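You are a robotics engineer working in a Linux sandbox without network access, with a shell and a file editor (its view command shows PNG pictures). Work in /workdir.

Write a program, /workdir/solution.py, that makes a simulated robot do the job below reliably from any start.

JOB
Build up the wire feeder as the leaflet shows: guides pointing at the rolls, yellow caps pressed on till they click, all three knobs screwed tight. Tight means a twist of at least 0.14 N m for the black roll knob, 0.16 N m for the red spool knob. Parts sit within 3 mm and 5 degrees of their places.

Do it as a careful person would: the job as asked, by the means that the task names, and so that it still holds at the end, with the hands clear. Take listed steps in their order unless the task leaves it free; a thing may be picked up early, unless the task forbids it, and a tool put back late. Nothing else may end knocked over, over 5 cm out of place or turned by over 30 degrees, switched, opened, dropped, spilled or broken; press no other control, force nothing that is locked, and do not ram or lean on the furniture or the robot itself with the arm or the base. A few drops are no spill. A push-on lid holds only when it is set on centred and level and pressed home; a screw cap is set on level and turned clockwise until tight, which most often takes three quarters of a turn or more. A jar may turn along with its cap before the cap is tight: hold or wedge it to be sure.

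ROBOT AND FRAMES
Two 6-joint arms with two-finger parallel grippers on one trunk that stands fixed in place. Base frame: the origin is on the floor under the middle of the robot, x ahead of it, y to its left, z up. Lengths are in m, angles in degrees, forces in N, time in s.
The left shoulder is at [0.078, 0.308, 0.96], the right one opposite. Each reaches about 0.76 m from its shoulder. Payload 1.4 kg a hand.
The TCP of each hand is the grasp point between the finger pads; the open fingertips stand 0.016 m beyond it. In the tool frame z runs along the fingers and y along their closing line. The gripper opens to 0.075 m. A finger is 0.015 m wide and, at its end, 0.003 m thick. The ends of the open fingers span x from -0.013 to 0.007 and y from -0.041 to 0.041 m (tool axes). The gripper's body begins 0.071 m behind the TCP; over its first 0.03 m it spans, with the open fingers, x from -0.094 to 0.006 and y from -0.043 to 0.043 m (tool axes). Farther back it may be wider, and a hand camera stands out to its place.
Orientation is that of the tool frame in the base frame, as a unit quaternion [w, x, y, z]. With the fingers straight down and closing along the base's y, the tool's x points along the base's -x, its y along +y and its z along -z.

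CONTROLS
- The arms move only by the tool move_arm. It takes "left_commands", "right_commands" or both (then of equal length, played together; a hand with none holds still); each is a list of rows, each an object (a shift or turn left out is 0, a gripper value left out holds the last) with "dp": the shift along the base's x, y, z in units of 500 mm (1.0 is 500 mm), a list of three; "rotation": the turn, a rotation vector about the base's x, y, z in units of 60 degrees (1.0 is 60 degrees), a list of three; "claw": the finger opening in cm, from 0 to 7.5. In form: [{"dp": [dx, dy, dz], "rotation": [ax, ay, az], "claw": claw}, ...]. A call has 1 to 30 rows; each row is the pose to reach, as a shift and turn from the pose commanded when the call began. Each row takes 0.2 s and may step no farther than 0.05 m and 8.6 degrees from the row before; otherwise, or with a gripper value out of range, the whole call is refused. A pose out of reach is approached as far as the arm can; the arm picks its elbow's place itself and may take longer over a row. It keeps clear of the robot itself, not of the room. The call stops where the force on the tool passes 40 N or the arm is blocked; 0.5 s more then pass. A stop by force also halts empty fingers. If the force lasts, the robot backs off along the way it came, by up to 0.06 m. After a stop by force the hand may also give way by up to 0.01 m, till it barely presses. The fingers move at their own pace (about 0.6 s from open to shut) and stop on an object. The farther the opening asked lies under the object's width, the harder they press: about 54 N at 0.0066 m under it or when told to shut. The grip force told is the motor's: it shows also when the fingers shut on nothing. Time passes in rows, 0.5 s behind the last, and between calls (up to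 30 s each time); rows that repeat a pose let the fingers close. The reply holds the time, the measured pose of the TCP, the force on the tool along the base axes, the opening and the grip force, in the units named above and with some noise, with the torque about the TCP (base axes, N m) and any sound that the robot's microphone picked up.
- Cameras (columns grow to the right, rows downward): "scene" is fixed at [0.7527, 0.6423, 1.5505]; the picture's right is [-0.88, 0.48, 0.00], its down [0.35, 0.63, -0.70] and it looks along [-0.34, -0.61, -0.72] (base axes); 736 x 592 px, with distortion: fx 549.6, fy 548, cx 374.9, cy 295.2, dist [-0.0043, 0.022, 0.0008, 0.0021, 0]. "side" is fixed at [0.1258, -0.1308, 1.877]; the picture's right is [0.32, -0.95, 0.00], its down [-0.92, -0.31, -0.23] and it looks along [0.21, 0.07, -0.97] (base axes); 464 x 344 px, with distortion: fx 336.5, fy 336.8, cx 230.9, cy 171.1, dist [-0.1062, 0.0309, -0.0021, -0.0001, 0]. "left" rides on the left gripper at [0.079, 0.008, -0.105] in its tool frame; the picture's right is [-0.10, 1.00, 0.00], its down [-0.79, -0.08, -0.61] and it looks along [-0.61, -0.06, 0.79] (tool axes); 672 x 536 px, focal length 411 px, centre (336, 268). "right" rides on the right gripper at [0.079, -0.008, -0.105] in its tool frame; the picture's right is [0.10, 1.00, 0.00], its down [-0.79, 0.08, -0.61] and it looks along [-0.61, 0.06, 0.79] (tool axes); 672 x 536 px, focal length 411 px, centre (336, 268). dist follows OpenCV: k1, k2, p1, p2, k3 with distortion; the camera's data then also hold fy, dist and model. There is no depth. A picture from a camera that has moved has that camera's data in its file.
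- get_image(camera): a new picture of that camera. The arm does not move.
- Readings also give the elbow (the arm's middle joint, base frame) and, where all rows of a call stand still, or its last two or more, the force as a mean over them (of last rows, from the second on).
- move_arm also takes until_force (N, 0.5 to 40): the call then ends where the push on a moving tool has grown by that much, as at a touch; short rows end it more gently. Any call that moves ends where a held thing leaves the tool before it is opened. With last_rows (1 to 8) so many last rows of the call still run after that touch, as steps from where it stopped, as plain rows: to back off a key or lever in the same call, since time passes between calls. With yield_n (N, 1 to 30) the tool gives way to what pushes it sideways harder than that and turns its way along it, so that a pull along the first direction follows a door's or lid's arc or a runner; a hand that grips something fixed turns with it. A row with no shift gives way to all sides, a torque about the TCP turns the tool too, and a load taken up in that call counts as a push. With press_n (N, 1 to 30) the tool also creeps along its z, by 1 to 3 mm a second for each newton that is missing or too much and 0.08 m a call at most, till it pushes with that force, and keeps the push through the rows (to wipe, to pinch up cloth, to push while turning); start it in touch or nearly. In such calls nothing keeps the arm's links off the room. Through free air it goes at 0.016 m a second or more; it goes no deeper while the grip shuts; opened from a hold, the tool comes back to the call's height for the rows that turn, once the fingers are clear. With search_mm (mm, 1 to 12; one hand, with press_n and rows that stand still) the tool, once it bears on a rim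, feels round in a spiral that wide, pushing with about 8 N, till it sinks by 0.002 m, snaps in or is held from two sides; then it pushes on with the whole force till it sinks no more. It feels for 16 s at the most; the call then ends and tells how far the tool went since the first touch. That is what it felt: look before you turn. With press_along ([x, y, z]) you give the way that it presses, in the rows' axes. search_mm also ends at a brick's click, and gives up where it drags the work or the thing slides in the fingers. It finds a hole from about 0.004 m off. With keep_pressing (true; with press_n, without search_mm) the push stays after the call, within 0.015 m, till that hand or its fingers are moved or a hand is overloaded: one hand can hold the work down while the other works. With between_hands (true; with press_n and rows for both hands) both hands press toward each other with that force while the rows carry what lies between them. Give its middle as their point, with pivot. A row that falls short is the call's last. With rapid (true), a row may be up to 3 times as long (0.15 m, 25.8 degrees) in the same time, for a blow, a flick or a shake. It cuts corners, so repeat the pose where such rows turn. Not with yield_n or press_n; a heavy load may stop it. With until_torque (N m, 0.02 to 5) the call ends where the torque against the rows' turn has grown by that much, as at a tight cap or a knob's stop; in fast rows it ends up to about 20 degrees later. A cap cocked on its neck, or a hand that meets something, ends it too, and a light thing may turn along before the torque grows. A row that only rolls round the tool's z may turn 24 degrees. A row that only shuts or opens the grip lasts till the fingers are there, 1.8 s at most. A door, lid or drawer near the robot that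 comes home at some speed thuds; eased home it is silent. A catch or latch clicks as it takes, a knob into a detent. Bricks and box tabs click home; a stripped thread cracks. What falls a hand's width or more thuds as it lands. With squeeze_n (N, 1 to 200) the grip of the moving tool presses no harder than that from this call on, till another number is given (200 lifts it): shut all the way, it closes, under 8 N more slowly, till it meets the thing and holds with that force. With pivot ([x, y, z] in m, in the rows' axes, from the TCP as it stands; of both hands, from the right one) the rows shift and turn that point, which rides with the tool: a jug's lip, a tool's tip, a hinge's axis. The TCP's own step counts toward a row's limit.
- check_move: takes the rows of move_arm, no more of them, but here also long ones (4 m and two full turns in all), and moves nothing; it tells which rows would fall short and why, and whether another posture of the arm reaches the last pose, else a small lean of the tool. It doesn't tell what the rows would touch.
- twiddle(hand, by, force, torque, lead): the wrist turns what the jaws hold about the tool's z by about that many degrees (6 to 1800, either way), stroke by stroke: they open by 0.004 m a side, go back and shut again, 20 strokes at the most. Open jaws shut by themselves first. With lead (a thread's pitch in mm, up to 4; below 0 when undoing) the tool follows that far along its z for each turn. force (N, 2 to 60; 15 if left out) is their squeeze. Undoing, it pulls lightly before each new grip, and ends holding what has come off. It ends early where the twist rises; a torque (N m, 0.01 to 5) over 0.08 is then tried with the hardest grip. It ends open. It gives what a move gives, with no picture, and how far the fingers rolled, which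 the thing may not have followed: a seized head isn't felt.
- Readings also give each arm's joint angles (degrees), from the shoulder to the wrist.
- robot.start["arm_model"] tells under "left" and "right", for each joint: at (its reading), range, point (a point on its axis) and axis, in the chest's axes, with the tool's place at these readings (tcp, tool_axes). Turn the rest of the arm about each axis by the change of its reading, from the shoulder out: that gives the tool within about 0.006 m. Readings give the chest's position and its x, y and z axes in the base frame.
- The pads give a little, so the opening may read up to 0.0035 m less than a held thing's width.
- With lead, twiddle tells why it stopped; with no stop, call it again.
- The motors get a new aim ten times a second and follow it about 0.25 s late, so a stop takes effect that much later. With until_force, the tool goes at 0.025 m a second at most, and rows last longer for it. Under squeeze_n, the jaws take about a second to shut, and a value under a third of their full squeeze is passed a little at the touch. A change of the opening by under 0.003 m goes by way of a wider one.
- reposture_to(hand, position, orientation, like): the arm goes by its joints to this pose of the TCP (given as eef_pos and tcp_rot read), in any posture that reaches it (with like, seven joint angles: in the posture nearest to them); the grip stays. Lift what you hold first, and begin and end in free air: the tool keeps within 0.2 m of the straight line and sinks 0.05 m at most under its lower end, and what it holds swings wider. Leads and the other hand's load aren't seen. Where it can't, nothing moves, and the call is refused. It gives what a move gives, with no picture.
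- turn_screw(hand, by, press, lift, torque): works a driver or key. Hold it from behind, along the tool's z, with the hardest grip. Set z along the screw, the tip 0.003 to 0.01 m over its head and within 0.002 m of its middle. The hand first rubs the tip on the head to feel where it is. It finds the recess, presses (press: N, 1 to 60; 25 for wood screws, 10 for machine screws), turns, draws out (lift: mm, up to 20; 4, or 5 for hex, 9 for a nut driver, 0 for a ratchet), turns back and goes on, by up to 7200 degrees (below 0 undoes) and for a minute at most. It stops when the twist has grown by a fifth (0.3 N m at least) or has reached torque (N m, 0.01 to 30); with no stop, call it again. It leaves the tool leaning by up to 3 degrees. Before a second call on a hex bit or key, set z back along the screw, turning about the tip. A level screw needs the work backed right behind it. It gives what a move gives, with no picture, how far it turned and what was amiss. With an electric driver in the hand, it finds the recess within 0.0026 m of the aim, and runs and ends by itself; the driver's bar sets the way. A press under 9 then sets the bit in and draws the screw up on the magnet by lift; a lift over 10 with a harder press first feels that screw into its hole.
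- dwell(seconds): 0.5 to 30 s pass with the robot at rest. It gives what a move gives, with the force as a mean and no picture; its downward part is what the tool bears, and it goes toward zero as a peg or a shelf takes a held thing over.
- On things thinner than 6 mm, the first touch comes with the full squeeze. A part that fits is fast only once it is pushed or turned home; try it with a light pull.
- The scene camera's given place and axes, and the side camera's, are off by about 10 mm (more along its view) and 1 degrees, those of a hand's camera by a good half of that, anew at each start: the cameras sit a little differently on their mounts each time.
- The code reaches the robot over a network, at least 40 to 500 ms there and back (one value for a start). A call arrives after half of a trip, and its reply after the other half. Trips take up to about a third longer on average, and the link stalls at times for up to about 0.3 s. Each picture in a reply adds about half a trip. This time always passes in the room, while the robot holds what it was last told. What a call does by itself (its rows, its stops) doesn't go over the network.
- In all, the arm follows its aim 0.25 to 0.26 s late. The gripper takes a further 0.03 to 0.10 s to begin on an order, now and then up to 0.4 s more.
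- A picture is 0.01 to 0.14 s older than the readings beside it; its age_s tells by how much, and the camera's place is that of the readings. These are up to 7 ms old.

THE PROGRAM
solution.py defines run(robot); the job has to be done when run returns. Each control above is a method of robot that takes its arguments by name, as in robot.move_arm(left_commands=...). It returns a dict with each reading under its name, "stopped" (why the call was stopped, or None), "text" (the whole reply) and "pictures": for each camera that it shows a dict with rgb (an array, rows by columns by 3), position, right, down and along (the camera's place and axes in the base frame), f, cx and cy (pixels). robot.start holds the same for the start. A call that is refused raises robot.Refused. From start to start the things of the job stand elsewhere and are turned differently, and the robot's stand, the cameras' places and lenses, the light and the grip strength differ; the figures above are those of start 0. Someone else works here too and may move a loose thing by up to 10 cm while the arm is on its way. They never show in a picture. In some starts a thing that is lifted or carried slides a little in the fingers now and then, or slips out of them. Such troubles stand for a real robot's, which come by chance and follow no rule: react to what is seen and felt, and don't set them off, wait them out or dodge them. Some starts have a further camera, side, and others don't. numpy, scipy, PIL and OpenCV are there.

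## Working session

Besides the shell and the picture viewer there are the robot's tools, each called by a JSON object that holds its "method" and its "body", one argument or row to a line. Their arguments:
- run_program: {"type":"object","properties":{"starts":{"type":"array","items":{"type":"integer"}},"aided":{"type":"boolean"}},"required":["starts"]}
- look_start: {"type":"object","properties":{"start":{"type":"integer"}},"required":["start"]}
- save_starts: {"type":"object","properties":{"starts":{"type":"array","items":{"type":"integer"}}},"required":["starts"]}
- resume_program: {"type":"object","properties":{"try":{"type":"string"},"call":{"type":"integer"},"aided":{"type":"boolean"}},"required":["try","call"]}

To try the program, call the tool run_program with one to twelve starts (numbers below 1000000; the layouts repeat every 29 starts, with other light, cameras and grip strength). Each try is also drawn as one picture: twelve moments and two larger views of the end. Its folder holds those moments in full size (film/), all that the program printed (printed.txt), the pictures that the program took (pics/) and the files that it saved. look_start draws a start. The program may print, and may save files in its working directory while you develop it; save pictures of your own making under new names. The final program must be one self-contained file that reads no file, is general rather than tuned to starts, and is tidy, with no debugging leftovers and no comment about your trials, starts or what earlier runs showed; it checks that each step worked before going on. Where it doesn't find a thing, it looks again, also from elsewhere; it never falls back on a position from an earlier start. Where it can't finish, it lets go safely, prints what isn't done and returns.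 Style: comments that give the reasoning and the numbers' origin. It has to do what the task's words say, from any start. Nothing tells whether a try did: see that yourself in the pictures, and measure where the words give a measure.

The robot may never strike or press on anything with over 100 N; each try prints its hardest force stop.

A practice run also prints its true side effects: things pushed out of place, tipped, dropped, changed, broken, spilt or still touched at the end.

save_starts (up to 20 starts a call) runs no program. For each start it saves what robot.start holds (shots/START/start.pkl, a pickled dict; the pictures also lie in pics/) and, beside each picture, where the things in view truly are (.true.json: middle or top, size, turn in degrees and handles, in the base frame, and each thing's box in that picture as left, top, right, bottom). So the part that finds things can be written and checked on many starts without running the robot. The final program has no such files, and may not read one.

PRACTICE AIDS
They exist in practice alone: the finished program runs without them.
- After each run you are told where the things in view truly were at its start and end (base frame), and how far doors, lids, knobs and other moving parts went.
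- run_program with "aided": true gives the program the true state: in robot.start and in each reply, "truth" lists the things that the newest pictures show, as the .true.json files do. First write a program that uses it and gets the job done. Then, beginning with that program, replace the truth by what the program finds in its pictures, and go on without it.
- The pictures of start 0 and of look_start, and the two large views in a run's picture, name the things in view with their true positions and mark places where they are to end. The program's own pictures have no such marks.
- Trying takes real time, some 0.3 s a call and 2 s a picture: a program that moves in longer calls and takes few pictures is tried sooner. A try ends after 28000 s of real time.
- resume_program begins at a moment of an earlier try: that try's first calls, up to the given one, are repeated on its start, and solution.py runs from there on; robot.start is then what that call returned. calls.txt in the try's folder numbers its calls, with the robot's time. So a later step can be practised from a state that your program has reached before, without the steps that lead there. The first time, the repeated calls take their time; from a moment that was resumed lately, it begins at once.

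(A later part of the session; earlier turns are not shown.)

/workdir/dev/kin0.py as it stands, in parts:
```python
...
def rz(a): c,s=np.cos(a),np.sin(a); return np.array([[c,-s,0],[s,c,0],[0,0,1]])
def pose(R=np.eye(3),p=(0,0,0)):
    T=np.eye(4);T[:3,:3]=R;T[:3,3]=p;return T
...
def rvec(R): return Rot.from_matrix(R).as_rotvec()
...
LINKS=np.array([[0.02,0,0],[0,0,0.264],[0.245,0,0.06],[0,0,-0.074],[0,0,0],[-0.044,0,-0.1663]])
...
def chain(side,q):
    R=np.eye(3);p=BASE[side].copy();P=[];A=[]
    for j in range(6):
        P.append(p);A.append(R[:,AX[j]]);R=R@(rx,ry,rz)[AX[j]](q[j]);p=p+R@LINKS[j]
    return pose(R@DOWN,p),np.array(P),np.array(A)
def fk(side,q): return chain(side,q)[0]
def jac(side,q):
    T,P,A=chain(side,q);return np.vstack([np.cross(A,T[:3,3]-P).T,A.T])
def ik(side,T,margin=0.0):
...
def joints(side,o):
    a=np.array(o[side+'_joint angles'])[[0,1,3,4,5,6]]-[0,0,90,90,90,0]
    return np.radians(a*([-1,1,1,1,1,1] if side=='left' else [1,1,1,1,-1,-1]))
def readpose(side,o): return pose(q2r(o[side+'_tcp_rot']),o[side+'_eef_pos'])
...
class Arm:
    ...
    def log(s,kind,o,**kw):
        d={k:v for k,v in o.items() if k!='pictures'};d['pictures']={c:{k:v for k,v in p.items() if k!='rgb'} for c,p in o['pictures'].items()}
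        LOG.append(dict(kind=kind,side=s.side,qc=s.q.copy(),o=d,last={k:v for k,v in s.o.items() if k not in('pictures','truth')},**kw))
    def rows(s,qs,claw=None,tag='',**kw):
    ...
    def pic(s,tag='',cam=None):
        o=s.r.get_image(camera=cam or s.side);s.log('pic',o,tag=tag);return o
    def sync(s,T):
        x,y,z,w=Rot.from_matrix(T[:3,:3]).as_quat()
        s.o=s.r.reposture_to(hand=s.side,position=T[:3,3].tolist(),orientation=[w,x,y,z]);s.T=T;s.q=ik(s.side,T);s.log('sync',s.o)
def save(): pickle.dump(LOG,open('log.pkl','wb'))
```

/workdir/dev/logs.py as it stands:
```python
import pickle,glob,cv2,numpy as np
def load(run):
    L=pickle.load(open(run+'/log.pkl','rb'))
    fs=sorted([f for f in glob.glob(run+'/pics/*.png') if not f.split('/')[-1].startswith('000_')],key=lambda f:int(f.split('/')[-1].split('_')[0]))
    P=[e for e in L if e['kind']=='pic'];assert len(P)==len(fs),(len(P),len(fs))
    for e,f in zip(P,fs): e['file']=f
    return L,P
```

View /workdir/v/b.jpg

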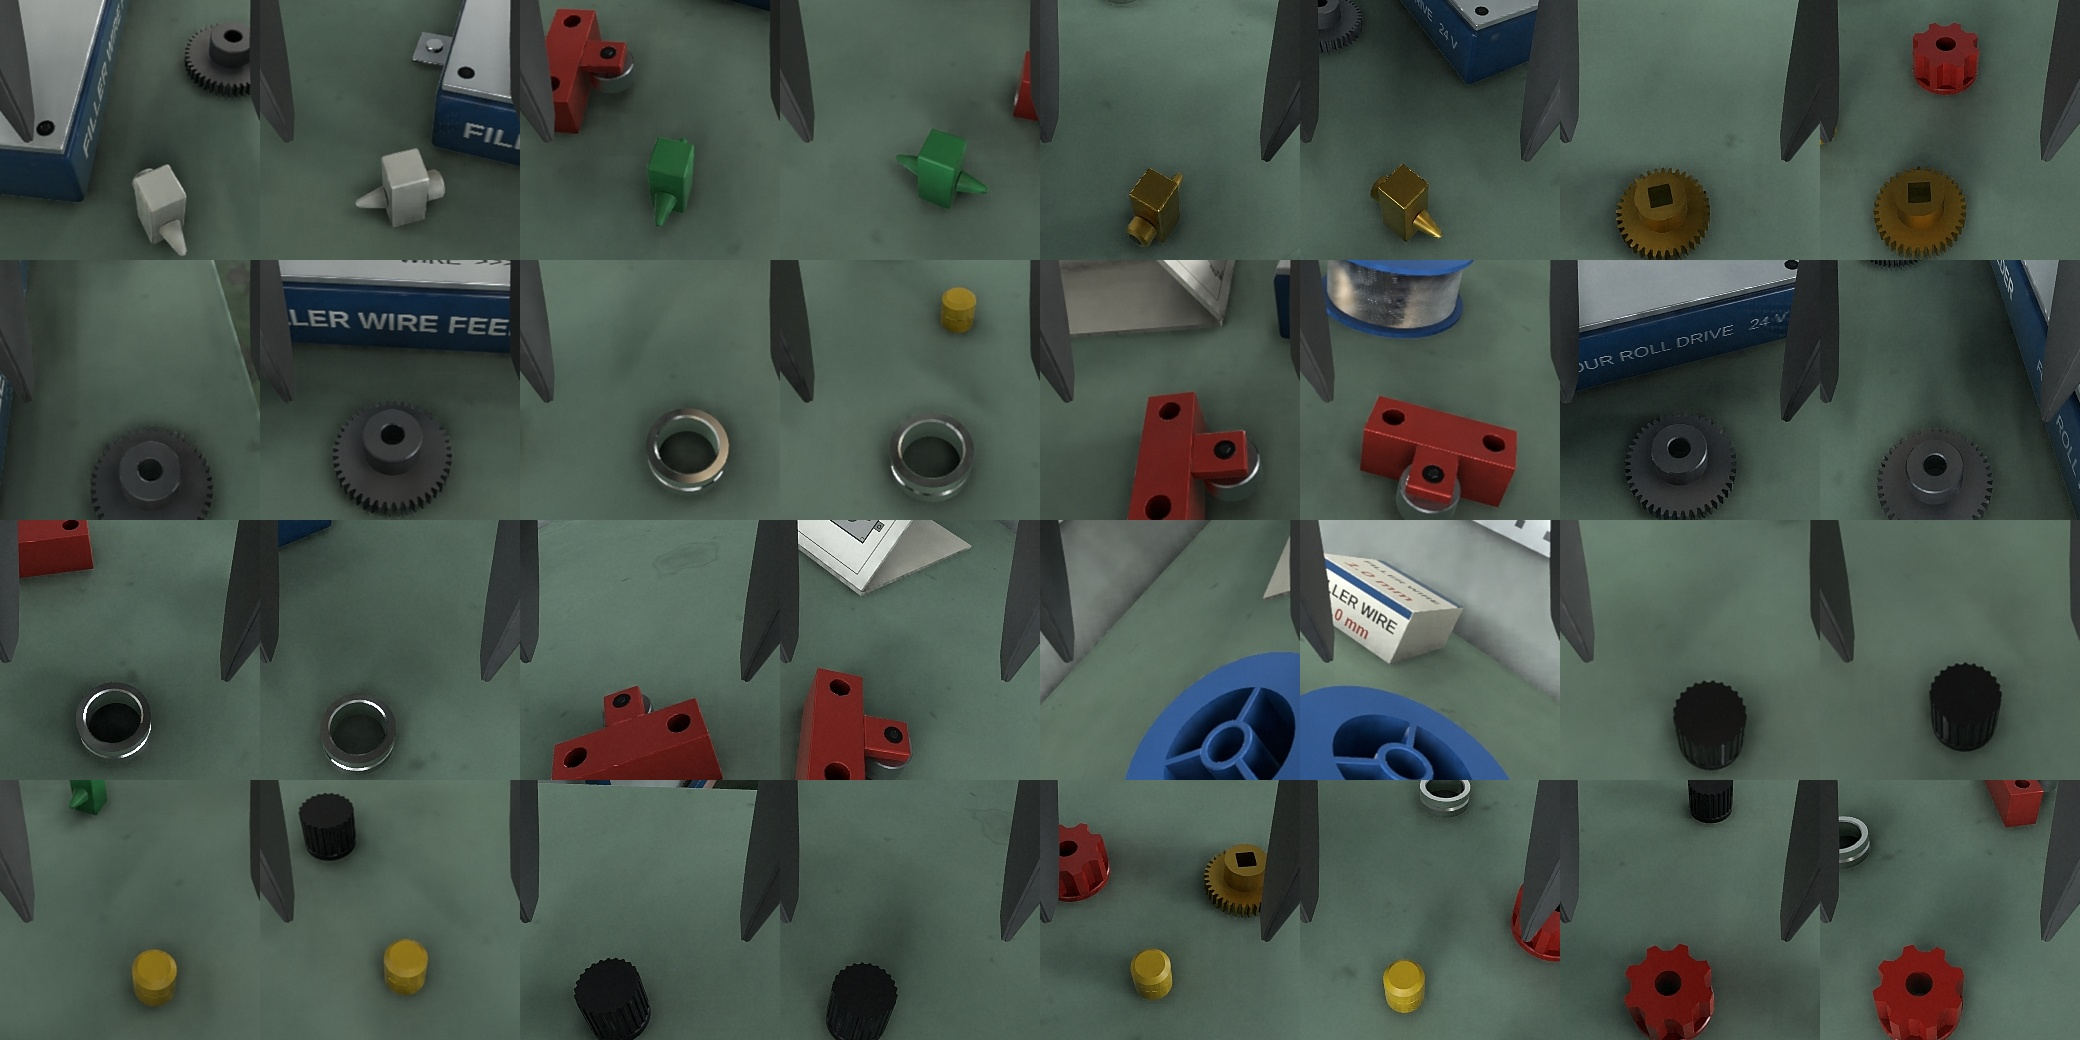

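```bash
cd /workdir/dev; cat > ba0.py <<'E'
from logs import *; from kin0 import *; from geo import *
from scipy.optimize import least_squares
np.set_printoptions(precision=1,suppress=True,linewidth=200)
L,P=load('../runs/006_start0')
obs={0:dict(so=(193,135),sm=(292,103),si=(394,68),FR=(110,73),disc=(500,68),sp=(542,109),sq=(281,67),t2=(240,116),t1=(343,82),s2=(238,168),l2=(290,169),s1=(323,139),l1=(382,139)),
3:dict(sm=(332,588),si=(307,697),disc=(252,769),sp=(240,822),FL=(339,822),sq=(387,607),t2=(378,538),t1=(342,664),l2=(273,562),s1=(270,609),l1=(258,682)),
5:dict(so=(1456,614),sm=(1583,627),si=(1695,639),FR=(1394,501),BR=(1424,697),disc=(1773,680),sp=(1803,740),sq=(1599,594),t2=(1530,626),t1=(1653,639),s2=(1491,670),l2=(1551,694),s1=(1594,677),l1=(1653,701)),
4:dict(sm=(969,559),si=(896,651),disc=(806,697),sp=(773,740),BL=(732,703),FL=(868,790),sq=(1008,603),t2=(1034,531),t1=(947,634),l2=(936,499),s1=(905,548),l1=(861,609)),
6:dict(so=(177,1092),sm=(314,1076),si=(447,1060),BR=(178,1193),disc=(558,1090),sp=(611,1147),sq=(314,1025),t2=(248,1081),t1=(389,1065),s2=(230,1145),l2=(296,1157),s1=(343,1131),l1=(413,1140)),
2:dict(so=(1514,170),sm=(1551,59),FR=(1425,188),BR=(1587,214),sq=(1505,45),t2=(1521,120),s2=(1568,157),l2=(1603,112),s1=(1605,55))}
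for i in obs:
    for k in obs[i]: obs[i][k]=np.array(obs[i][k])*2016/1869-[672*(i%3),536*(i//3)]
cam=lambda i:P[i]['o']['pictures']['right']
CT=lambda p:pose(Rot.from_matrix(np.array([p['right'],p['down'],p['along']]).T).as_matrix(),p['position'])
names=sorted({k for o in obs.values() for k in o})
X0=np.array([tri([cam(i) for i in obs if k in obs[i]],[obs[i][k] for i in obs if k in obs[i]]) for k in names])
def un(x):
    return x[:X0.size].reshape(-1,3),{i:CT(cam(i))@pose(Rot.from_rotvec(d[3:]).as_matrix(),d[:3]) for i,d in zip(obs,x[X0.size:].reshape(-1,6))}
def res(x):
    X,C=un(x);r=[]
    for i in obs:
        for k,uv in obs[i].items():
            c=C[i][:3,:3].T@(X[names.index(k)]-C[i][:3,3]);r+=list(c[:2]/c[2]*411+[336,268]-uv)
    return np.r_[r,(x[X0.size:].reshape(-1,6)/[.005,.005,.005,.05,.05,.05]).ravel()]
s=least_squares(res,np.r_[X0.ravel(),np.zeros(6*len(obs))]);X,C=un(s.x);print(np.std(s.fun));print(s.x[X0.size:].reshape(-1,6)*[1e3,1e3,1e3,57,57,57])
D=dict(zip(names,X));o=(D['FL']+D['FR']+D['BL']+D['BR'])/4
ex=D['FR']+D['BR']-D['FL']-D['BL'];ex/=np.linalg.norm(ex);ez=np.cross(ex,D['BL']+D['BR']-D['FL']-D['FR']);ez/=np.linalg.norm(ez);R=np.array([ex,np.cross(ez,ex),ez]).T
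print(o*1000,R*100)
for k in names:print(k,R.T@(D[k]-o)*1000)
pickle.dump((pose(R,o),C),open('ba0.pkl','wb'))
f=lambda im:cv2.resize(im,None,fx=4,fy=4,interpolation=cv2.INTER_CUBIC)
g=lambda im:(255*(im/255.)**0.7).astype(np.uint8)
cv2.imwrite('../v/a.jpg',g(f(cv2.imread(P[10]['file'])[0:245,180:560][::-1,::-1])))
E
python3 ba0.py
```

```text
0.6505932767145096
[[-4.5  2.   4.7 -0.8 -0.5  0.6]
 [-3.4  1.4  2.7 -0.8 -0.6  1.9]
 [ 0.8 -0.3 -0.8 -2.  -0.9 -0.6]
 [-3.   1.   3.1 -1.1 -1.2  1.2]
 [-5.8 -0.8 -3.3 -1.7 -0.7  0.2]
 [-0.1 -0.5 -5.8 -1.4 -1.6  0.4]]
[ -518.9 -3393.4  4170.3] [[ 21.1  52.8 -82.3]
 [ 67.3 -68.9 -27. ]
 [-70.9 -49.7 -50. ]]
BL [-14401.4    212.5     48.3]
BR [4748.5   34.8  -48.3]
FL [4922.4 -212.5  -48.3]
FR [4730.4  -34.8   48.3]
disc [4914.8 -135.9  -94.8]
l1 [4827.6  -87.6  -77.6]
l2 [4780.8  -47.5  -56.3]
s1 [4812.7  -57.3  -56.7]
s2 [4766.2  -18.8  -35.6]
si [4853.3 -106.1  -47.3]
sm [4804.2  -61.5  -24.1]
so [4755.   -18.    -0.8]
sp [4878.6 -162.  -121.7]
sq [4791.9  -84.6   -5.8]
t1 [4810.4 -100.4  -34.3]
t2 [4765.3  -59.2  -12.7]
```

View /workdir/v/a.jpg

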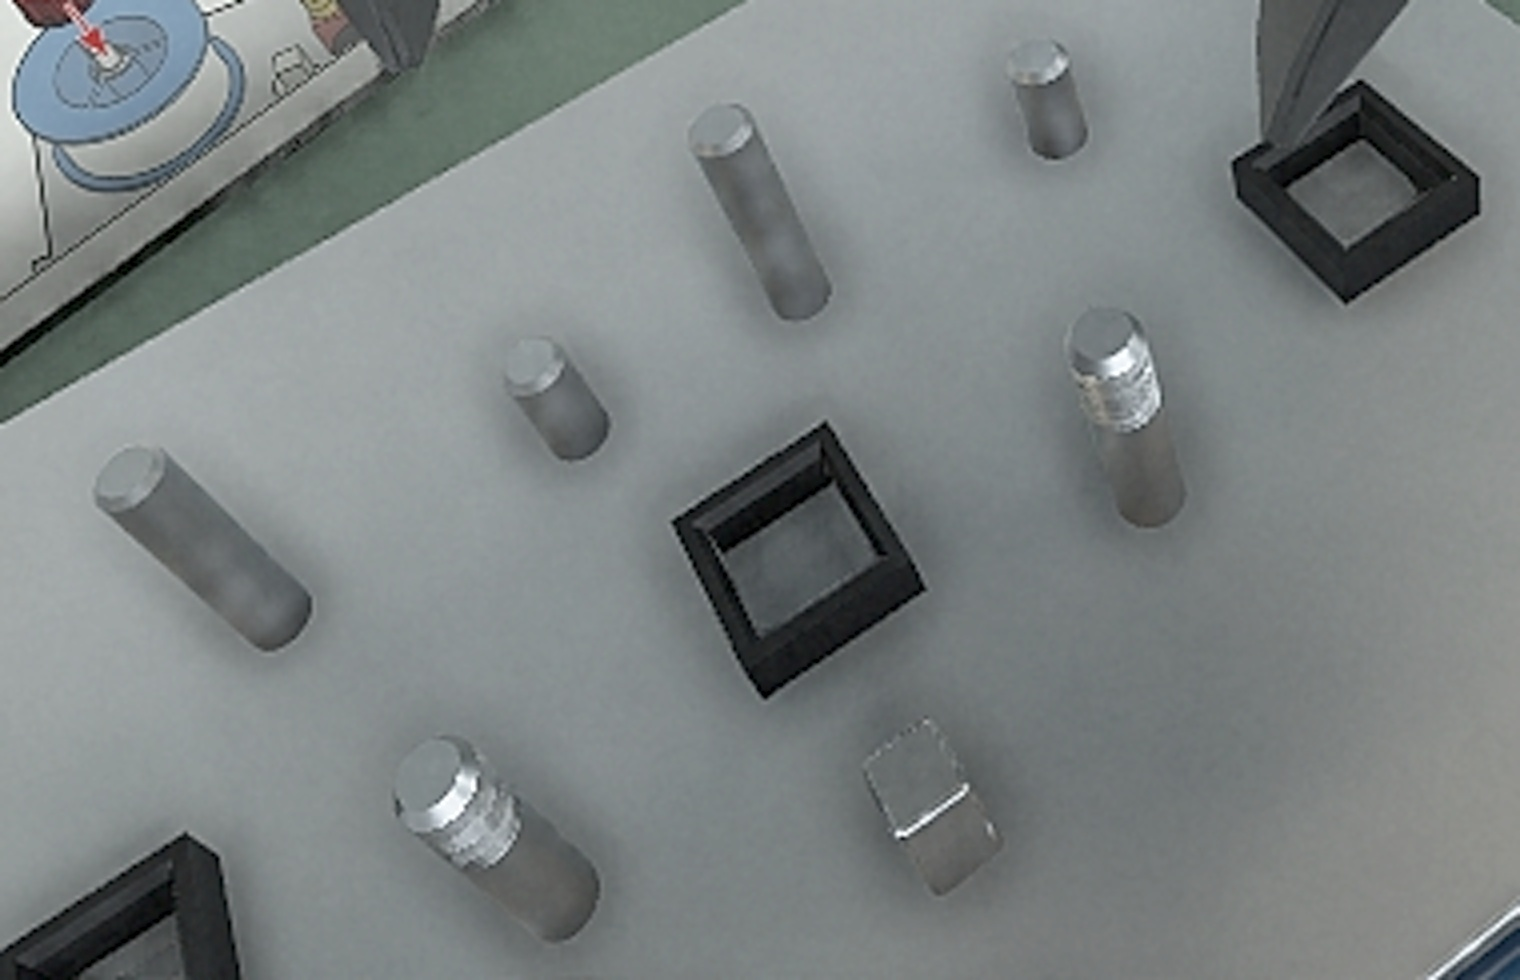

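```bash
cd /workdir/dev; sed -i "s/BL=(732,703),//; s/^D=dict(zip(names,X));/D=dict(zip(names,X));D['BL']=D['FL']+D['BR']-D['FR'];/" ba0.py; python3 ba0.py
cat > edge0.py <<'E'
import numpy as np, cv2
from scipy.spatial import ConvexHull
from kin0 import *
def inv(T): return pose(T[:3,:3].T,-T[:3,:3].T@T[:3,3])
def apply(T,P): return np.asarray(P)@T[:3,:3].T+T[:3,3]
def twist(x): return pose(cv2.Rodrigues(np.array(x[3:],float))[0],x[:3])
def untwist(T): return np.r_[T[:3,3],rvec(T[:3,:3])]
def unit(v): return v/np.maximum(np.linalg.norm(v,axis=-1,keepdims=True),1e-12)
def ring(r,z,x=0,y=0,n=32):
    a=np.arange(n)*2*np.pi/n;r=r*(1+(np.pi/n)**2/3)
    return np.c_[x+r*np.cos(a),y+r*np.sin(a),np.full(n,z)]
def rect(x0,x1,y0,y1,z): return np.array([[x0,y0,z],[x1,y0,z],[x1,y1,z],[x0,y1,z]],float)
class Shape:
    def __init__(s,gap=1.5,counts=None):
        s.rows=[];s.solids=[];s.gap=gap;s.counts=counts;s.used=[]
    def _edge(s,a,b,n1,n2,sharp,owner,gap):
        n=max(1,round(np.linalg.norm(b-a)/(gap or s.gap))) if s.counts is None else s.counts[len(s.used)]
        s.used.append(n)
        t=(np.arange(n)[:,None]+.5)/n
        s.rows.append(np.c_[(a+t*(b-a))/1000,np.tile(np.r_[unit(b-a),n1,n2,sharp,owner],(n,1))])
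    def solid(s,lo,hi,gap=None,inner=True,edges=True,foot=True):
        n=len(lo);nx=np.roll(np.arange(n),-1)
        side=unit(np.cross(lo[nx]-lo+hi[nx]-hi,hi-lo));up=unit(np.cross(hi[1]-hi[0],hi[2]-hi[1]))
        N=np.vstack([side,up,-up]);V=np.vstack([lo,hi]);k=len(s.solids)
        s.solids.append((N,(V@N.T).max(0)/1000,V/1000))
        if edges:
          for i in range(n):
            s._edge(hi[i],hi[nx[i]],side[i],up,inner,k,gap)
            if foot:s._edge(lo[i],lo[nx[i]],side[i],-up,inner,k,gap)
            s._edge(lo[i],hi[i],side[i],side[i-1],inner and n<9,k,gap)
        return s
    def cyl(s,r,z0,z1,x=0,y=0,r1=None,n=32,**k): return s.solid(ring(r,z0,x,y,n),ring(r if r1 is None else r1,z1,x,y,n),**k)
    def box(s,x0,x1,y0,y1,z0,z1,**k): return s.solid(rect(x0,x1,y0,y1,z0),rect(x0,x1,y0,y1,z1),**k)
    def mark(s,loop,gap=None,n=(0,0,1.)):
        for a,b in zip(loop,np.roll(loop,-1,0)): s._edge(a,b,n,n,True,-1,gap)
        return s
    def done(s):
        A=np.vstack(s.rows);s.P,s.D,s.n1,s.n2,s.sharp,s.owner=A[:,:3],A[:,3:6],A[:,6:9],A[:,9:12],A[:,12]>0,A[:,13].astype(int);return s
    def hides(s,eye,P,owner=None,grow=0.0):
        hid=np.zeros(len(P),bool);d=P-eye;L=np.linalg.norm(d,axis=1);u=d/L[:,None]
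        for k,(N,c,V) in enumerate(s.solids):
            m=V.mean(0);r=np.linalg.norm(V-m,axis=1).max()+2*abs(grow)
            i=np.flatnonzero((((m-eye)@(m-eye))-(u@(m-eye))**2<r*r)&~hid&(True if owner is None else owner!=k))
            if not len(i):continue
            den=u[i]@N.T;t=(c+grow-N@eye)/np.where(np.abs(den)<1e-9,1e-9,den)
            t0=np.where(den<0,t,0).max(1);t1=np.where(den>=0,t,9).min(1)
            hid[i]=(t0<t1)&(t0<L[i]-2e-4)
        return hid
    def visible(s,T):
        eye=inv(T)[:3,3];v=eye-s.P;a=(v*s.n1).sum(1)>0;b=(v*s.n2).sum(1)>0
        i=np.flatnonzero((a!=b)|(a&s.sharp))
        return i[~s.hides(eye,s.P[i],s.owner[i],-5e-5)]
class Pic:
    def __init__(s,rgb,meta):
        s.rgb=rgb;s.f=meta['f'];s.c=np.array([meta['cx'],meta['cy']])-0.5;s.meta=meta
        s.T=pose(Rot.from_matrix(np.array([meta['right'],meta['down'],meta['along']]).T).as_matrix(),meta['position'])
        g=cv2.GaussianBlur(rgb.astype(np.float32),(0,0),0.7)
        s.gx=cv2.Scharr(g,-1,1,0)/32;s.gy=cv2.Scharr(g,-1,0,1)/32;s.mask=None
    def px(s,C): return C[...,:2]/np.maximum(C[...,2:],1e-3)*s.f+s.c
    def candidates(s,uv,n,R,K=4):
        t=np.arange(-R,R+.1,1.0);xy=(uv[:,None]+t[None,:,None]*n[:,None]).astype(np.float32)
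        gx,gy=(cv2.remap(g,xy,None,cv2.INTER_CUBIC) for g in (s.gx,s.gy));nx,ny=n[:,0,None,None],n[:,1,None,None]
        m=np.linalg.norm(gx*nx+gy*ny,axis=2);c=np.linalg.norm(gy*nx-gx*ny,axis=2)
        a,b,d=m[:,:-2],m[:,1:-1],m[:,2:]
        st=np.where((b>a)&(b>=d),np.maximum(b-1.5*c[:,1:-1],0),0);off=t[1:-1]+0.5*(a-d)/np.minimum(a-2*b+d,-1e-6)
        o=np.argsort(-st,1)[:,:K];st=np.take_along_axis(st,o,1);off=np.take_along_axis(off,o,1)
        w=st**2/(st**2+3.0**2)*np.sqrt(st/(st[:,:1]+1e-6))
        return np.clip(off,-R,R),w
def measure(pic,sh,T,R):
    i=sh.visible(T);C=apply(T,sh.P[i]);uv=pic.px(C);h,w=pic.rgb.shape[:2]
    ok=(C[:,2]>0.03)&(uv>3).all(1)&(uv<[w-4,h-4]).all(1);i,C,uv=i[ok],C[ok],uv[ok]
    if pic.mask is not None:
        ok=pic.mask[uv[:,1].astype(int),uv[:,0].astype(int)]==0;i,C,uv=i[ok],C[ok],uv[ok]
    d=unit(pic.px(C+sh.D[i]@T[:3,:3].T*1e-4)-uv);n=np.c_[-d[:,1],d[:,0]]
    return (i,uv,n)+pic.candidates(uv,n,R)
def soft(e,off,w,sig):
    p=w*np.exp(-0.5*((off-e[:,None])/sig)**2);t=p.sum(1)
    return (p*off).sum(1)/(t+1e-9),t/(t+0.25)
def fit(pic,sh,T0,sd,sched=(6,3,1.5,0.8)):
    T=T0.copy();Pr=np.diag(1/np.array(sd,float)**2)
    for sig in sched:
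        i,uv,n,off,w=measure(pic,sh,T,int(2.5*sig+3))
        for it in range(5):
            C=apply(T,sh.P[i]);e=((pic.px(C)-uv)*n).sum(1);m,k=soft(e,off,w,sig)
            g=np.c_[n,-(n*C[:,:2]).sum(1)/C[:,2]]*pic.f/C[:,2:]@T[:3,:3]
            J=np.c_[g,np.cross(sh.P[i],g)];W=k/(1.5*sig)**2;H=J.T@(J*W[:,None])
            T=T@twist(np.linalg.solve(H+Pr,J.T@(W*(m-e))-Pr@untwist(inv(T0)@T)))
    return T,H,k.mean()/0.8
def draw(pic,items,box=None,z=2,gamma=0.75):
    x0,y0,x1,y1=box or (0,0,pic.rgb.shape[1],pic.rgb.shape[0])
    im=cv2.warpAffine((255*(pic.rgb[:,:,::-1]/255.)**gamma).astype(np.uint8),np.array([[z,0,-x0*z],[0,z,-y0*z]],float),(int((x1-x0)*z),int((y1-y0)*z)),flags=cv2.INTER_CUBIC)
    for sh,T in items:
        for p in (measure(pic,sh,T,3)[1]-[x0,y0])*z: cv2.circle(im,tuple(np.round(p).astype(int).tolist()),1 if z>2 else 0,(255,0,255),-1)
    return im
E
```

```text
0.6542285643959005
[[-4.5  2.   4.7 -0.8 -0.5  0.6]
 [-3.4  1.4  2.7 -0.8 -0.6  1.9]
 [ 0.8 -0.3 -0.8 -2.  -0.9 -0.6]
 [-3.   1.   3.1 -1.1 -1.2  1.2]
 [-5.8 -0.8 -3.3 -1.7 -0.7  0.2]
 [-0.1 -0.5 -5.8 -1.4 -1.6  0.4]]
[492.5 -66.8 808.3] [[ -9.4  99.6  -0.8]
 [-99.6  -9.4  -0.1]
 [ -0.1   0.7 100. ]]
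BR [138.7  60.2  -0. ]
FL [-138.7  -60.2   -0. ]
FR [140.2 -60.2   0. ]
disc [-100.6   20.8  -10. ]
l1 [-4.  23.  19.5]
l2 [61.2 22.9 22.2]
s1 [32.9 22.   4.6]
s2 [96.7 21.2  8. ]
si [-23.   -8.4  -4.6]
sm [47.3 -7.7 -3.4]
so [117.   -7.7  -1.7]
sp [-101.7   21.8   42.2]
sq [ 47.5 -37.6   7.9]
t1 [ 14.8 -21.4  16.7]
t2 [ 79.6 -20.9  17.5]
```

```bash
cd /workdir/dev; cat > ba1.py <<'E'
exec(open('ba0.py').read().split("names=sorted")[0])
from edge0 import *
par=dict(sx=142,sy=62,mx=47,my=-8,ds=70,hs=6,dx=-100,dy=21,hsp=55,qy=-38,hq=15,tx=32,ty=-21,ht=26,lx=-18,ssx=18,ly=23,hl=30,hss=15)
def pts(p):
    globals().update(p)
    return dict(FL=(-sx,-sy,0),FR=(sx,-sy,0),BR=(sx,sy,0),BL=(-sx,sy,0),sm=(mx,my,hs/2),si=(mx-ds,my,hs/2),so=(mx+ds,my,hs/2),disc=(dx,dy,0),sp=(dx,dy,hsp),sq=(mx,qy,hq),t1=(mx-tx,ty,ht),t2=(mx+tx,ty,ht),l1=(mx-tx+lx,ly,hl),l2=(mx+tx+lx,ly,hl),s1=(mx-tx+ssx,ly,hss),s2=(mx+tx+ssx,ly,hss))
obs[4]['BL']=np.array((732,703))*2016/1869-[672,536]
T0=pose(rz(np.radians(-95)),[.49,-.06,.79]);n=len(par)
def un(x): return dict(zip(par,x[:n])),T0@twist(x[n:n+6]),{i:CT(cam(i))@twist(d) for i,d in zip(obs,x[n+6:].reshape(-1,6))}
def res(x):
    p,T,C=un(x);X=pts(p);r=[]
    for i in obs:
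        for k,uv in obs[i].items():
            c=apply(inv(C[i])@T,np.array(X[k])/1000);r+=list(c[:2]/c[2]*411+[336,268]-uv)
    return np.r_[r,(x[n+6:].reshape(-1,6)/[.005,.005,.005,.05,.05,.05]).ravel()]
s=least_squares(res,np.r_[list(par.values()),np.zeros(6+6*len(obs))],x_scale='jac');p,T,C=un(s.x);print(np.std(s.fun),{k:round(float(v),1) for k,v in p.items()});print(T*1000)
pickle.dump((p,T,C),open('ba1.pkl','wb'))
E
python3 ba1.py
```

```text
0.7231097345198408 {'sx': 146.2, 'sy': 63.6, 'mx': 50.5, 'my': -10.1, 'ds': 71.7, 'hs': 4.0, 'dx': -99.1, 'dy': 19.6, 'hsp': 52.9, 'qy': -40.7, 'hq': 12.9, 'tx': 33.0, 'ty': -24.3, 'ht': 23.0, 'lx': -18.2, 'ssx': 18.4, 'ly': 20.5, 'hl': 28.5, 'hss': 11.1}
[[ -84.7  996.3   15.5  496.8]
 [-996.3  -84.9   10.8  -63.3]
 [  12.   -14.5  999.8  797. ]
 [   0.     0.     0.  1000. ]]
```

```bash
cd /workdir/dev; cat >> edge0.py <<'E'
def shift_search(pic,sh,T,R=30):
    i,uv,n,_,_=measure(pic,sh,T,3)
    if len(i)>400: k=np.linspace(0,len(i)-1,400).astype(int);uv,n=uv[k],n[k]
    if not hasattr(pic,'maps'):
        pic.maps=[]
        for a in np.arange(12)*np.pi/12:
            m=np.linalg.norm(pic.gx*np.float32(np.cos(a))+pic.gy*np.float32(np.sin(a)),axis=2);c=np.linalg.norm(pic.gy*np.float32(np.cos(a))-pic.gx*np.float32(np.sin(a)),axis=2)
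            m=np.maximum(m-1.5*c,0);m=m*m/(m*m+25);pic.maps.append(np.pad(cv2.GaussianBlur(m,(0,0),1.5)-cv2.GaussianBlur(m,(0,0),6),100))
    acc=0
    for (u,v),a in zip(np.round(uv).astype(int)+100,np.round(np.arctan2(n[:,1],n[:,0])/np.pi*12).astype(int)%12): acc=acc+pic.maps[a][v-R:v+R+1,u-R:u+R+1]
    dv,du=np.array(np.unravel_index(acc.argmax(),acc.shape))-R
    a=unit(np.r_[(uv.mean(0)-pic.c)/pic.f,1]);b=unit(np.r_[(uv.mean(0)+[du,dv]-pic.c)/pic.f,1])
    return twist(np.r_[0,0,0,np.cross(a,b)])@T
def rough_mask(rgb):
    d=(cv2.GaussianBlur(rgb,(0,0),1.5).astype(int));d=((np.abs(d[...,1]-d[...,0])<9)&(d.max(2)<110)).astype(np.uint8);d[:205]=0;d[440:]=1
    d=cv2.morphologyEx(d,cv2.MORPH_OPEN,np.ones((4,4)));n,l=cv2.connectedComponents(d);return cv2.dilate((l==l[530,336]).astype(np.uint8),np.ones((15,15)))
def getpic(e):
    return Pic(cv2.imread(e['file'])[:,:,::-1].copy(),list(e['o']['pictures'].values())[0])
def refine_dims(make,par,views,free=None,sched=(3,1.5,1,0.7),sd=(.02,.02,.02,.2,.2,.2),psd=None):
    """views: list of [pic,T]"""
    free=free or list(par)
    for sig in sched:
        sh=make(par,None);dP=np.stack([(make({**par,k:par[k]+.01},sh.used).P-sh.P)/.01 for k in free],2)
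        A=np.eye(len(free))*0.3;b=np.zeros(len(free));keep=[];sc=[]
        for v in views:
            pic=v[0];v[1],_,s=fit(pic,sh,v[1],sd,(sig,));T=v[1];sc.append(s)
            i,uv,n,off,w=measure(pic,sh,T,int(2.5*sig+3));C=apply(T,sh.P[i]);m,k=soft(np.zeros(len(i)),off,w,sig)
            g=np.c_[n,-(n*C[:,:2]).sum(1)/C[:,2]]*pic.f/C[:,2:]@T[:3,:3];J=np.c_[g,np.cross(sh.P[i],g)];G=np.einsum('ij,ijk->ik',g,dP[i])
            Hi=np.linalg.inv(J.T@(J*k[:,None])+np.diag(1/np.array(sd)**2));X=G.T@(J*k[:,None])
            A+=G.T@(G*k[:,None])-X@Hi@X.T;b+=G.T@(k*m)-X@Hi@J.T@(k*m);keep.append((Hi,X,J.T@(k*m)))
        d=np.linalg.solve(A,b)
        for k,x in zip(free,d):par[k]+=x
        for v,(Hi,X,r) in zip(views,keep):v[1]=v[1]@twist(Hi@(r-X.T@d))
    print(np.round(sc,2),{k:round(float(v),2) for k,v in par.items()})
E
cat > ba2.py <<'E'
from edge0 import *; from logs import *
L,P=load('../runs/006_start0');p,Tp,C=pickle.load(open('ba1.pkl','rb'))
p.update(W=154,B=72,rs=3.5,so=11,si=7.5,hs=6,rd=20,hd=1,rp=3.5,rt=4,q=4,rsp=8,hb=42,rst=5,hq=14,ht=26,hl=30,hss=13,hscr=0.3,ds2=71.7)
def make(p,counts):
    globals().update(p);s=Shape(1.5,counts)
    s.mark(rect(-W,W,-B,B,0),5)
    for a in(-1,1):
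        for b in(-1,1): s.mark(ring(rs,hscr,a*sx,b*sy,16))
    for x in (mx-ds,mx,mx+ds2):
        s.box(x-so,x+so,my-so,my+so,0,hs,inner=False)
    s.cyl(rd,0,hd,dx,dy,inner=False,n=64);s.cyl(rsp,hd,hb,dx,dy,inner=False);s.cyl(rst,hb,hsp,dx,dy,inner=False,n=24)
    s.box(mx-q,mx+q,qy-q,qy+q,0,hq)
    for x in (mx-tx,mx+tx):
        s.cyl(rt,0,ht,x,ty,n=24,inner=False);s.cyl(rp,0,hl,x+lx,ly,n=24,inner=False);s.cyl(rp,0,hss,x+ssx,ly,n=24,inner=False)
    return s.done()
V=[]
for i,e in enumerate(P[:42]):
    pic=getpic(e);pic.mask=rough_mask(pic.rgb);V.append([pic,inv(C[i] if i in C else pic.T)@Tp])
free=[k for k in p if k not in('sx','hscr')]
refine_dims(make,p,[V[i] for i in C],free,(5,4,3,3,2,2,1.5,1,1))
sh=make(p,None)
for i,v in enumerate(V):
    if i not in C: v[1]=fit(v[0],sh,shift_search(v[0],sh,v[1],50),[.01]*3+[.05]*3,(8,6,4,3,2,1))[0];del v[0].maps
refine_dims(make,p,V,free,(2,1.5,1,.7,.7))
pickle.dump((p,[v[1] for v in V]),open('ba2.pkl','wb'))
sh=make(p,None);cv2.imwrite('../v/a.jpg',np.vstack([draw(V[i][0],[(sh,V[i][1])],(0,0,672,280),2) for i in (5,33)]))
E
time python3 ba2.py
```

```text
[0.91 0.87 0.92 0.87 0.89 0.9 ] {'sx': 146.16, 'sy': 63.94, 'mx': 50.23, 'my': -10.29, 'ds': 71.32, 'hs': 6.51, 'dx': -98.8, 'dy': 19.47, 'hsp': 55.33, 'qy': -40.87, 'hq': 14.21, 'tx': 32.91, 'ty': -24.54, 'ht': 21.02, 'lx': -18.26, 'ssx': 18.26, 'ly': 20.32, 'hl': 30.4, 'hss': 11.01, 'W': 153.24, 'B': 71.24, 'rs': 3.05, 'so': 9.28, 'si': 7.5, 'rd': 18.15, 'hd': 2.87, 'rp': 3.57, 'rt': 3.5, 'q': 3.36, 'rsp': 7.26, 'hb': 42.73, 'rst': 4.22, 'hscr': 0.3, 'ds2': 71.34}
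[0.89 0.88 0.88 0.85 0.85 0.9  0.87 0.89 0.89 0.85 0.86 0.85 0.89 0.9
 0.89 0.9  0.93 0.86 0.89 0.81 0.87 0.87 0.86 0.85 0.88 0.9  0.89 0.86
 0.86 0.84 0.9  0.88 0.18 0.9  0.21 0.39 0.28 0.85 0.93 0.91 0.9  0.23] {'sx': 146.16, 'sy': 63.88, 'mx': 50.24, 'my': -10.21, 'ds': 71.31, 'hs': 6.46, 'dx': -98.76, 'dy': 19.54, 'hsp': 55.14, 'qy': -40.7, 'hq': 14.03, 'tx': 32.92, 'ty': -24.43, 'ht': 21.0, 'lx': -18.26, 'ssx': 18.32, 'ly': 20.38, 'hl': 30.42, 'hss': 14.04, 'W': 153.23, 'B': 71.21, 'rs': 3.04, 'so': 9.27, 'si': 7.5, 'rd': 18.11, 'hd': 2.8, 'rp': 3.57, 'rt': 3.54, 'q': 3.41, 'rsp': 7.23, 'hb': 42.51, 'rst': 4.28, 'hscr': 0.3, 'ds2': 71.29}
real	0m23.099s
user	0m22.567s
sys	0m0.639s
```

View /workdir/v/a.jpg

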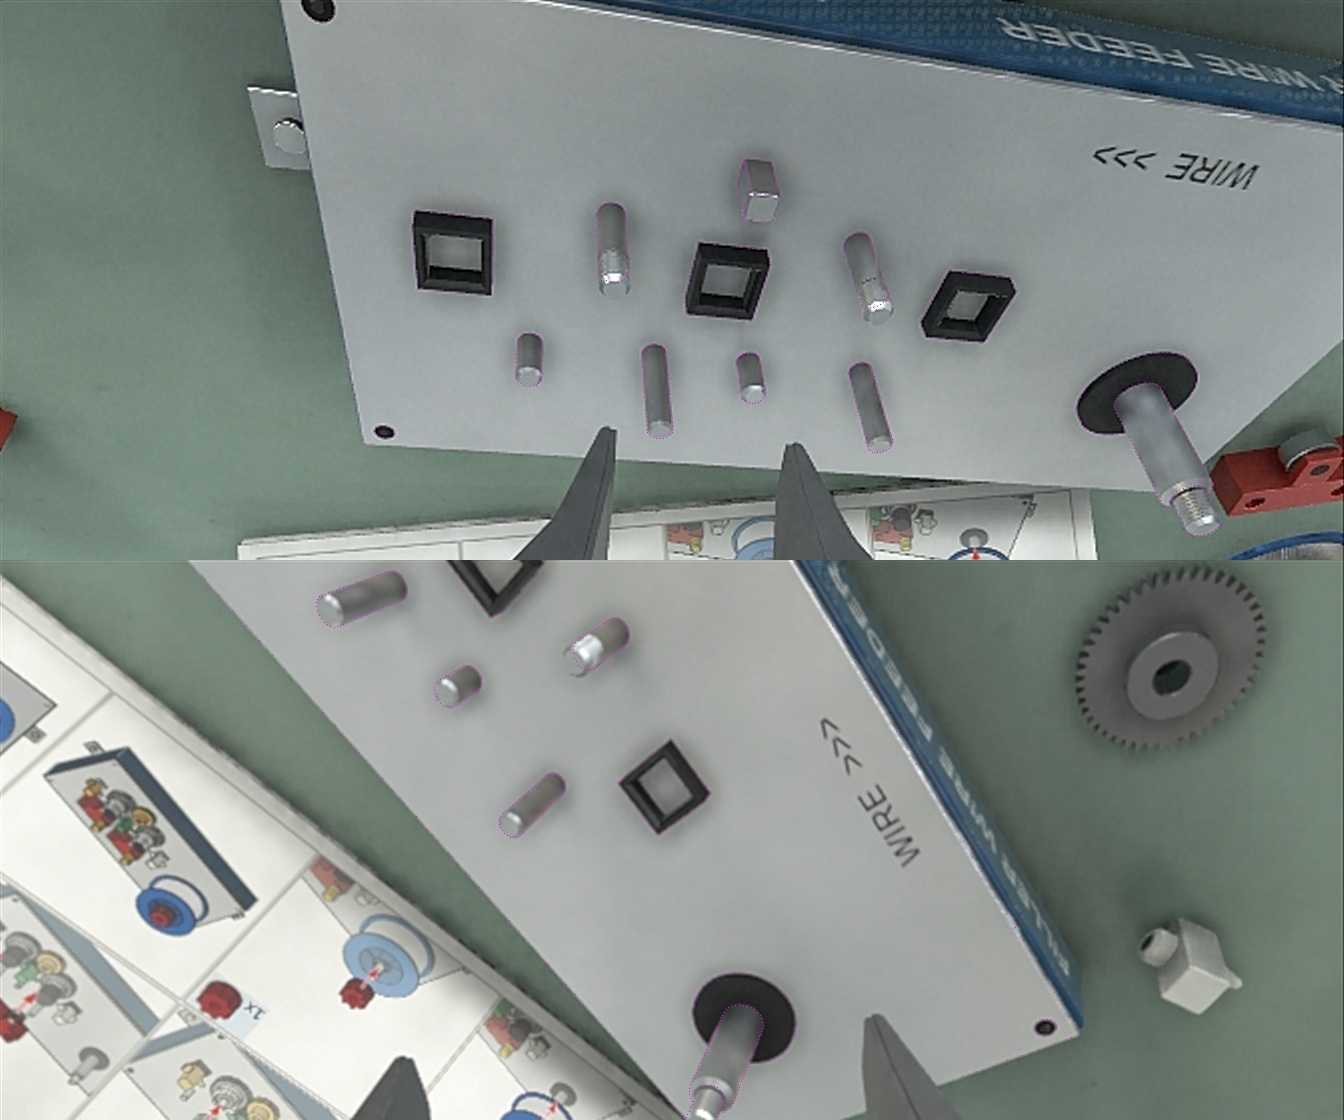

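```bash
cd /workdir/dev; cat >> kin0.py <<'E'
def fineq(side,o):
    q0=joints(side,o);T,P,A=chain(side,q0);J=jac(side,q0);M=readpose(side,o)
    Je=np.zeros((3,6));Je[:,:2]=np.cross(A[:2],P[2]-P[:2]).T
    sd=np.r_[[1e-4]*3,[1.5e-3]*3,[4e-5]*3,[5e-4]*6]
    r=np.r_[M[:3,3]-T[:3,3],rvec(M[:3,:3]@T[:3,:3].T),np.array(o[side+'_elbow'])-P[2],np.zeros(6)]
    B=np.vstack([J,Je,np.eye(6)]);d=np.linalg.lstsq(B/sd[:,None],r/sd,rcond=None)[0]
    fineq.res=r-B@d;fineq.r=r
    return q0+d
E
cat > kfit.py <<'E'
from edge0 import *; from logs import *
from scipy.optimize import least_squares
np.set_printoptions(precision=2,suppress=True,linewidth=200)
L,P=load('../runs/006_start0');p,Ts=pickle.load(open('ba2.pkl','rb'));Tp=pickle.load(open('ba1.pkl','rb'))[1]
Q=[];R=[];X=[]
for e in P[:30]:
    Q.append(fineq('right',e['last']));R.append(np.r_[fineq.r[:9],np.array(e['last']['chest position'])-[0,0,.96]]);X.append(inv(fk('right',Q[-1]))@getpic(e).T)
print(np.mean(R,0)*1e3,np.std(R,0)*1e3,sep='\n');X0=X[0]@twist(np.mean([untwist(inv(X[0])@x) for x in X],0));print(X0*1000,np.std([untwist(inv(X0)@x) for x in X],0)*1000)
def grav(q):
    T,Pj,A=chain('right',q);cm=[(Pj[1]+Pj[2])/2,(Pj[2]+Pj[3])/2,(Pj[3]+Pj[4])/2,Pj[4],apply(T,[-.04,0,-.1])];m=[1.3,1,.45,.4,.8]
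    return np.array([sum(np.cross(cm[k]-Pj[j],[0,0,-9.81*m[k]])@A[j] for k in range(max(j-1,0),5)) for j in range(6)])
G=[grav(q) for q in Q];S=[np.tanh((e['qc']-q)/np.radians(.3)) for e,q in zip(P,Q)]
for mode in ('o','oc','ocb','ocbs','ocbl'):
    def model(x,i):
        q=Q[i]+x[11:17]+x[17:23]*G[i]*('c' in mode)+x[23:29]*np.tanh(G[i]/0.05)*('b' in mode)+x[29:35]*S[i]*('s' in mode)
        l0=LINKS.copy()
        if 'l' in mode: LINKS[:]+=x[35:53].reshape(6,3)
        T=fk('right',q);LINKS[:]=l0
        return T@X0@twist(x[5:11])
    def res(x):
        r=[]
        for i in range(30):
            T=inv(Ts[i]);T[:3,3]*=1+x[4];T=pose(rz(x[3]),x[:3])@T
            D=untwist(inv(model(x,i)@inv(X0))@T@inv(X0));r.append(D*[1e3,1e3,1e3,300,300,300])
        return np.r_[np.ravel(r),x[5:]/np.r_[[.01]*3,[.02]*3,[.1]*24,[.005]*18]]
    s=least_squares(res,np.r_[Tp[:3,3],-1.65,np.zeros(49)]);x=s.x;r=s.fun[:180].reshape(-1,6)*[1,1,1,.19,.19,.19]
    print(mode,r.std(0),'plate',x[:3]*1000,np.degrees(x[3]),'scale',x[4]*100,'cam',x[5:8]*1000,np.degrees(x[8:11]));print(np.degrees(x[11:35]).reshape(4,6)[:len(mode)])
print(x[35:]*1000)
E
python3 kfit.py
```

```text
[-0.   -0.04 -0.01 -0.08 -0.15 -0.27  0.05  0.06 -0.04  0.   -0.2  -0.1 ]
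[0.21 0.26 0.27 0.86 1.24 0.93 0.3  0.35 0.36 0.   0.   0.  ]
[[  98.15 -787.49 -608.46   79.21]
 [ 995.17   77.04   60.82   -7.39]
 [  -1.02 -611.5   791.25 -105.54]
 [   0.      0.      0.   1000.  ]] [0.91 0.34 0.53 2.48 3.88 3.93]
o [0.83 1.03 0.7  0.13 0.15 0.17] plate [506.   -47.13 779.09] -88.93220115810571 scale 9.67708011017869 cam [-4.07  3.47 -6.08] [ 0.43 -0.18 -0.22]
[[ 0.    0.1   0.53 -2.66  1.38  4.62]]
oc [0.83 1.01 0.68 0.11 0.14 0.16] plate [505.9  -47.17 780.46] -88.89883190937555 scale 9.537537742064806 cam [-3.99  5.05 -7.85] [ 0.36 -0.21 -0.26]
[[ 0.    0.4  -1.48 -2.51  1.42  4.65]
 [-0.   -0.    0.35 -0.75 -2.03 -3.21]]
ocb [0.83 1.01 0.68 0.1  0.14 0.16] plate [505.9  -47.16 780.68] -88.8923388146796 scale 9.520947870766413 cam [-3.98  5.15 -7.92] [ 0.34 -0.22 -0.26]
[[-0.    0.21 -0.83 -3.04  1.42  4.66]
 [ 0.   -0.01  0.37 -0.84  0.54  0.  ]
 [ 0.    0.21 -0.83  0.6  -0.2  -0.29]]
ocbs [0.48 0.6  0.58 0.1  0.1  0.12] plate [506.57 -47.25 780.48] -89.01223005546333 scale 9.185853882274747 cam [-4.32  5.07 -6.65] [ 0.29 -0.23 -0.26]
[[ 0.    0.2  -0.93 -3.26  1.38  4.55]
 [ 0.    0.    0.39 -0.66  0.03  0.04]
 [ 0.    0.2  -0.93  0.81 -0.26 -0.28]
 [-0.2  -0.06 -0.05  0.08 -0.07  0.11]]
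ocbl [0.82 0.98 0.55 0.1  0.14 0.16] plate [503.17 -51.94 783.39] -88.98133945846818 scale 8.53618898227482 cam [-3.06  4.8  -5.83] [ 0.35 -0.2  -0.27]
[[-0.    0.13 -0.85 -2.86  1.39  4.55]
 [-0.   -0.02  0.4  -0.99  0.37  0.  ]
 [ 0.    0.13 -0.85  0.65 -0.17 -0.28]
 [ 0.   -0.   -0.    0.   -0.   -0.  ]]
[-1.87 -1.48 -0.    0.16 -1.48 -2.3  -2.7  -1.48 -1.02  1.6  -1.48 -1.96  1.6   3.16  1.89  0.13 -0.76  1.89]
```

```bash
cd /workdir/dev; python3 - <<'E'
from edge0 import *
np.set_printoptions(precision=3,suppress=True,linewidth=200)
XX={}
for side in ('left','right'):
    X=[];R=[]
    for i in range(29):
        s=pickle.load(open(f'../shots/{i}/start.pkl','rb'));p=s['pictures'][side]
        X.append(inv(fk(side,fineq(side,s)))@Pic(p['rgb'],p).T);R.append(fineq.res)
    X0=X[0]@twist(np.mean([untwist(inv(X[0])@x) for x in X],0));print(X0*1000,np.std([untwist(inv(X0)@x) for x in X],0)*1000,np.std(R,0)*1000,sep='\n');XX[side]=X0
pickle.dump(XX,open('X0.pkl','wb'))
E
python3 - <<'E'
s=open('/workdir/dev/kfit.py').read()
s=s.replace("def grav(q)","X0=pickle.load(open('X0.pkl','rb'))['right'];Q1=Q;Q=[ik('right',getpic(e).T@inv(X0)) for e in P[:30]];print(np.degrees(np.array(Q)-Q1)[:12])\ndef grav(q)")
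open('/workdir/dev/kfit.py','w').write(s)
E
python3 kfit.py | tail -n +7
```

```text
[[ -97.512 -787.1   -609.068   79.227]
 [ 995.234  -76.895  -59.965    7.804]
 [   0.364 -612.013  790.848 -103.702]
 [   0.       0.       0.    1000.   ]]
[0.262 0.43  0.257 1.197 0.813 1.962]
[0.109 0.148 0.155 0.962 1.088 1.033 0.125 0.211 0.304 1.045 1.199 0.7   0.496 0.658 0.115]
[[  97.224 -787.154 -609.045   79.174]
 [ 995.262   77.062   59.279   -7.635]
 [   0.272 -611.923  790.917 -105.448]
 [   0.       0.       0.    1000.   ]]
[0.338 0.33  0.388 1.424 1.031 1.511]
[0.145 0.134 0.132 0.765 1.116 1.194 0.164 0.22  0.299 1.292 0.847 0.612 0.483 0.687 0.145]
[[ 0.12  0.13 -0.3   0.16 -0.08 -0.23]
 [ 0.09  0.18 -0.21  0.12 -0.02  0.3 ]
 [ 0.1   0.08 -0.17  0.07 -0.01 -0.25]
 [-0.03  0.06 -0.14  0.23  0.11  0.31]
 [-0.06  0.14 -0.23  0.15  0.1   0.49]
 [ 0.03 -0.11  0.14 -0.04  0.01 -0.24]
 [ 0.02  0.05 -0.12  0.29  0.05 -0.28]
 [ 0.04  0.03 -0.11 -0.02  0.03 -0.27]
 [ 0.02  0.08 -0.18  0.    0.03  0.09]
 [-0.01  0.07 -0.17  0.47  0.05 -0.12]
 [ 0.05  0.02 -0.27 -0.22  0.13  0.09]
 [-0.    0.15 -0.29  0.25  0.05  0.41]]
o [0.75 0.7  0.54 0.1  0.12 0.25] plate [505.87 -47.41 780.05] -89.0793017169225 scale 9.215004073568535 cam [-3.96  4.26 -6.36] [ 0.48 -0.17 -0.22]
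[[ 0.    0.03  0.83 -2.99  1.33  4.48]]
oc [0.77 0.7  0.55 0.09 0.11 0.23] plate [506.04 -47.43 780.46] -89.11274079466399 scale 9.213062974416749 cam [-3.99  4.53 -6.65] [ 0.4  -0.19 -0.23]
[[ 0.    0.14  0.31 -2.88  1.33  4.44]
 [-0.   -0.    0.07 -0.08 -2.3   9.53]]
ocb [0.77 0.7  0.55 0.09 0.11 0.23] plate [506.1  -47.46 780.42] -89.13807860096324 scale 9.217713362691873 cam [-4.02  4.44 -6.54] [ 0.37 -0.19 -0.23]
[[ 0.    0.06  0.08 -2.98  1.33  4.41]
 [-0.    0.    0.09 -0.09  0.7  -0.01]
 [-0.    0.06  0.08  0.15 -0.23  0.86]]
ocbs [0.29 0.31 0.39 0.07 0.07 0.08] plate [506.75 -47.37 781.9 ] -89.25832932518324 scale 9.195865856973018 cam [-4.4   5.27 -6.74] [ 0.39 -0.21 -0.22]
[[-0.   -0.06 -0.08 -2.73  1.27  4.29]
 [ 0.    0.03  0.1  -0.13 -0.18 -0.01]
 [ 0.   -0.06 -0.08  0.09 -0.2  -0.01]
 [-0.21 -0.11 -0.09 -0.07 -0.09 -0.11]]
ocbl [0.79 0.68 0.45 0.08 0.11 0.23] plate [506.01 -50.68 780.65] -89.22187188952338 scale 8.83335318862488 cam [-3.1   3.89 -5.12] [ 0.3  -0.18 -0.25]
[[-0.   -0.38 -0.07 -2.76  1.3   4.31]
 [ 0.    0.04  0.2   0.13  0.73 -0.01]
 [ 0.   -0.38 -0.07  0.08 -0.32  0.87]
 [ 0.    0.   -0.   -0.    0.    0.  ]]
[-0.43 -1.24 -0.   -0.05 -1.24 -2.97 -0.52 -1.24 -0.61  1.66 -1.24 -2.73  1.66  2.28  1.61  0.06 -0.77  1.61]
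```

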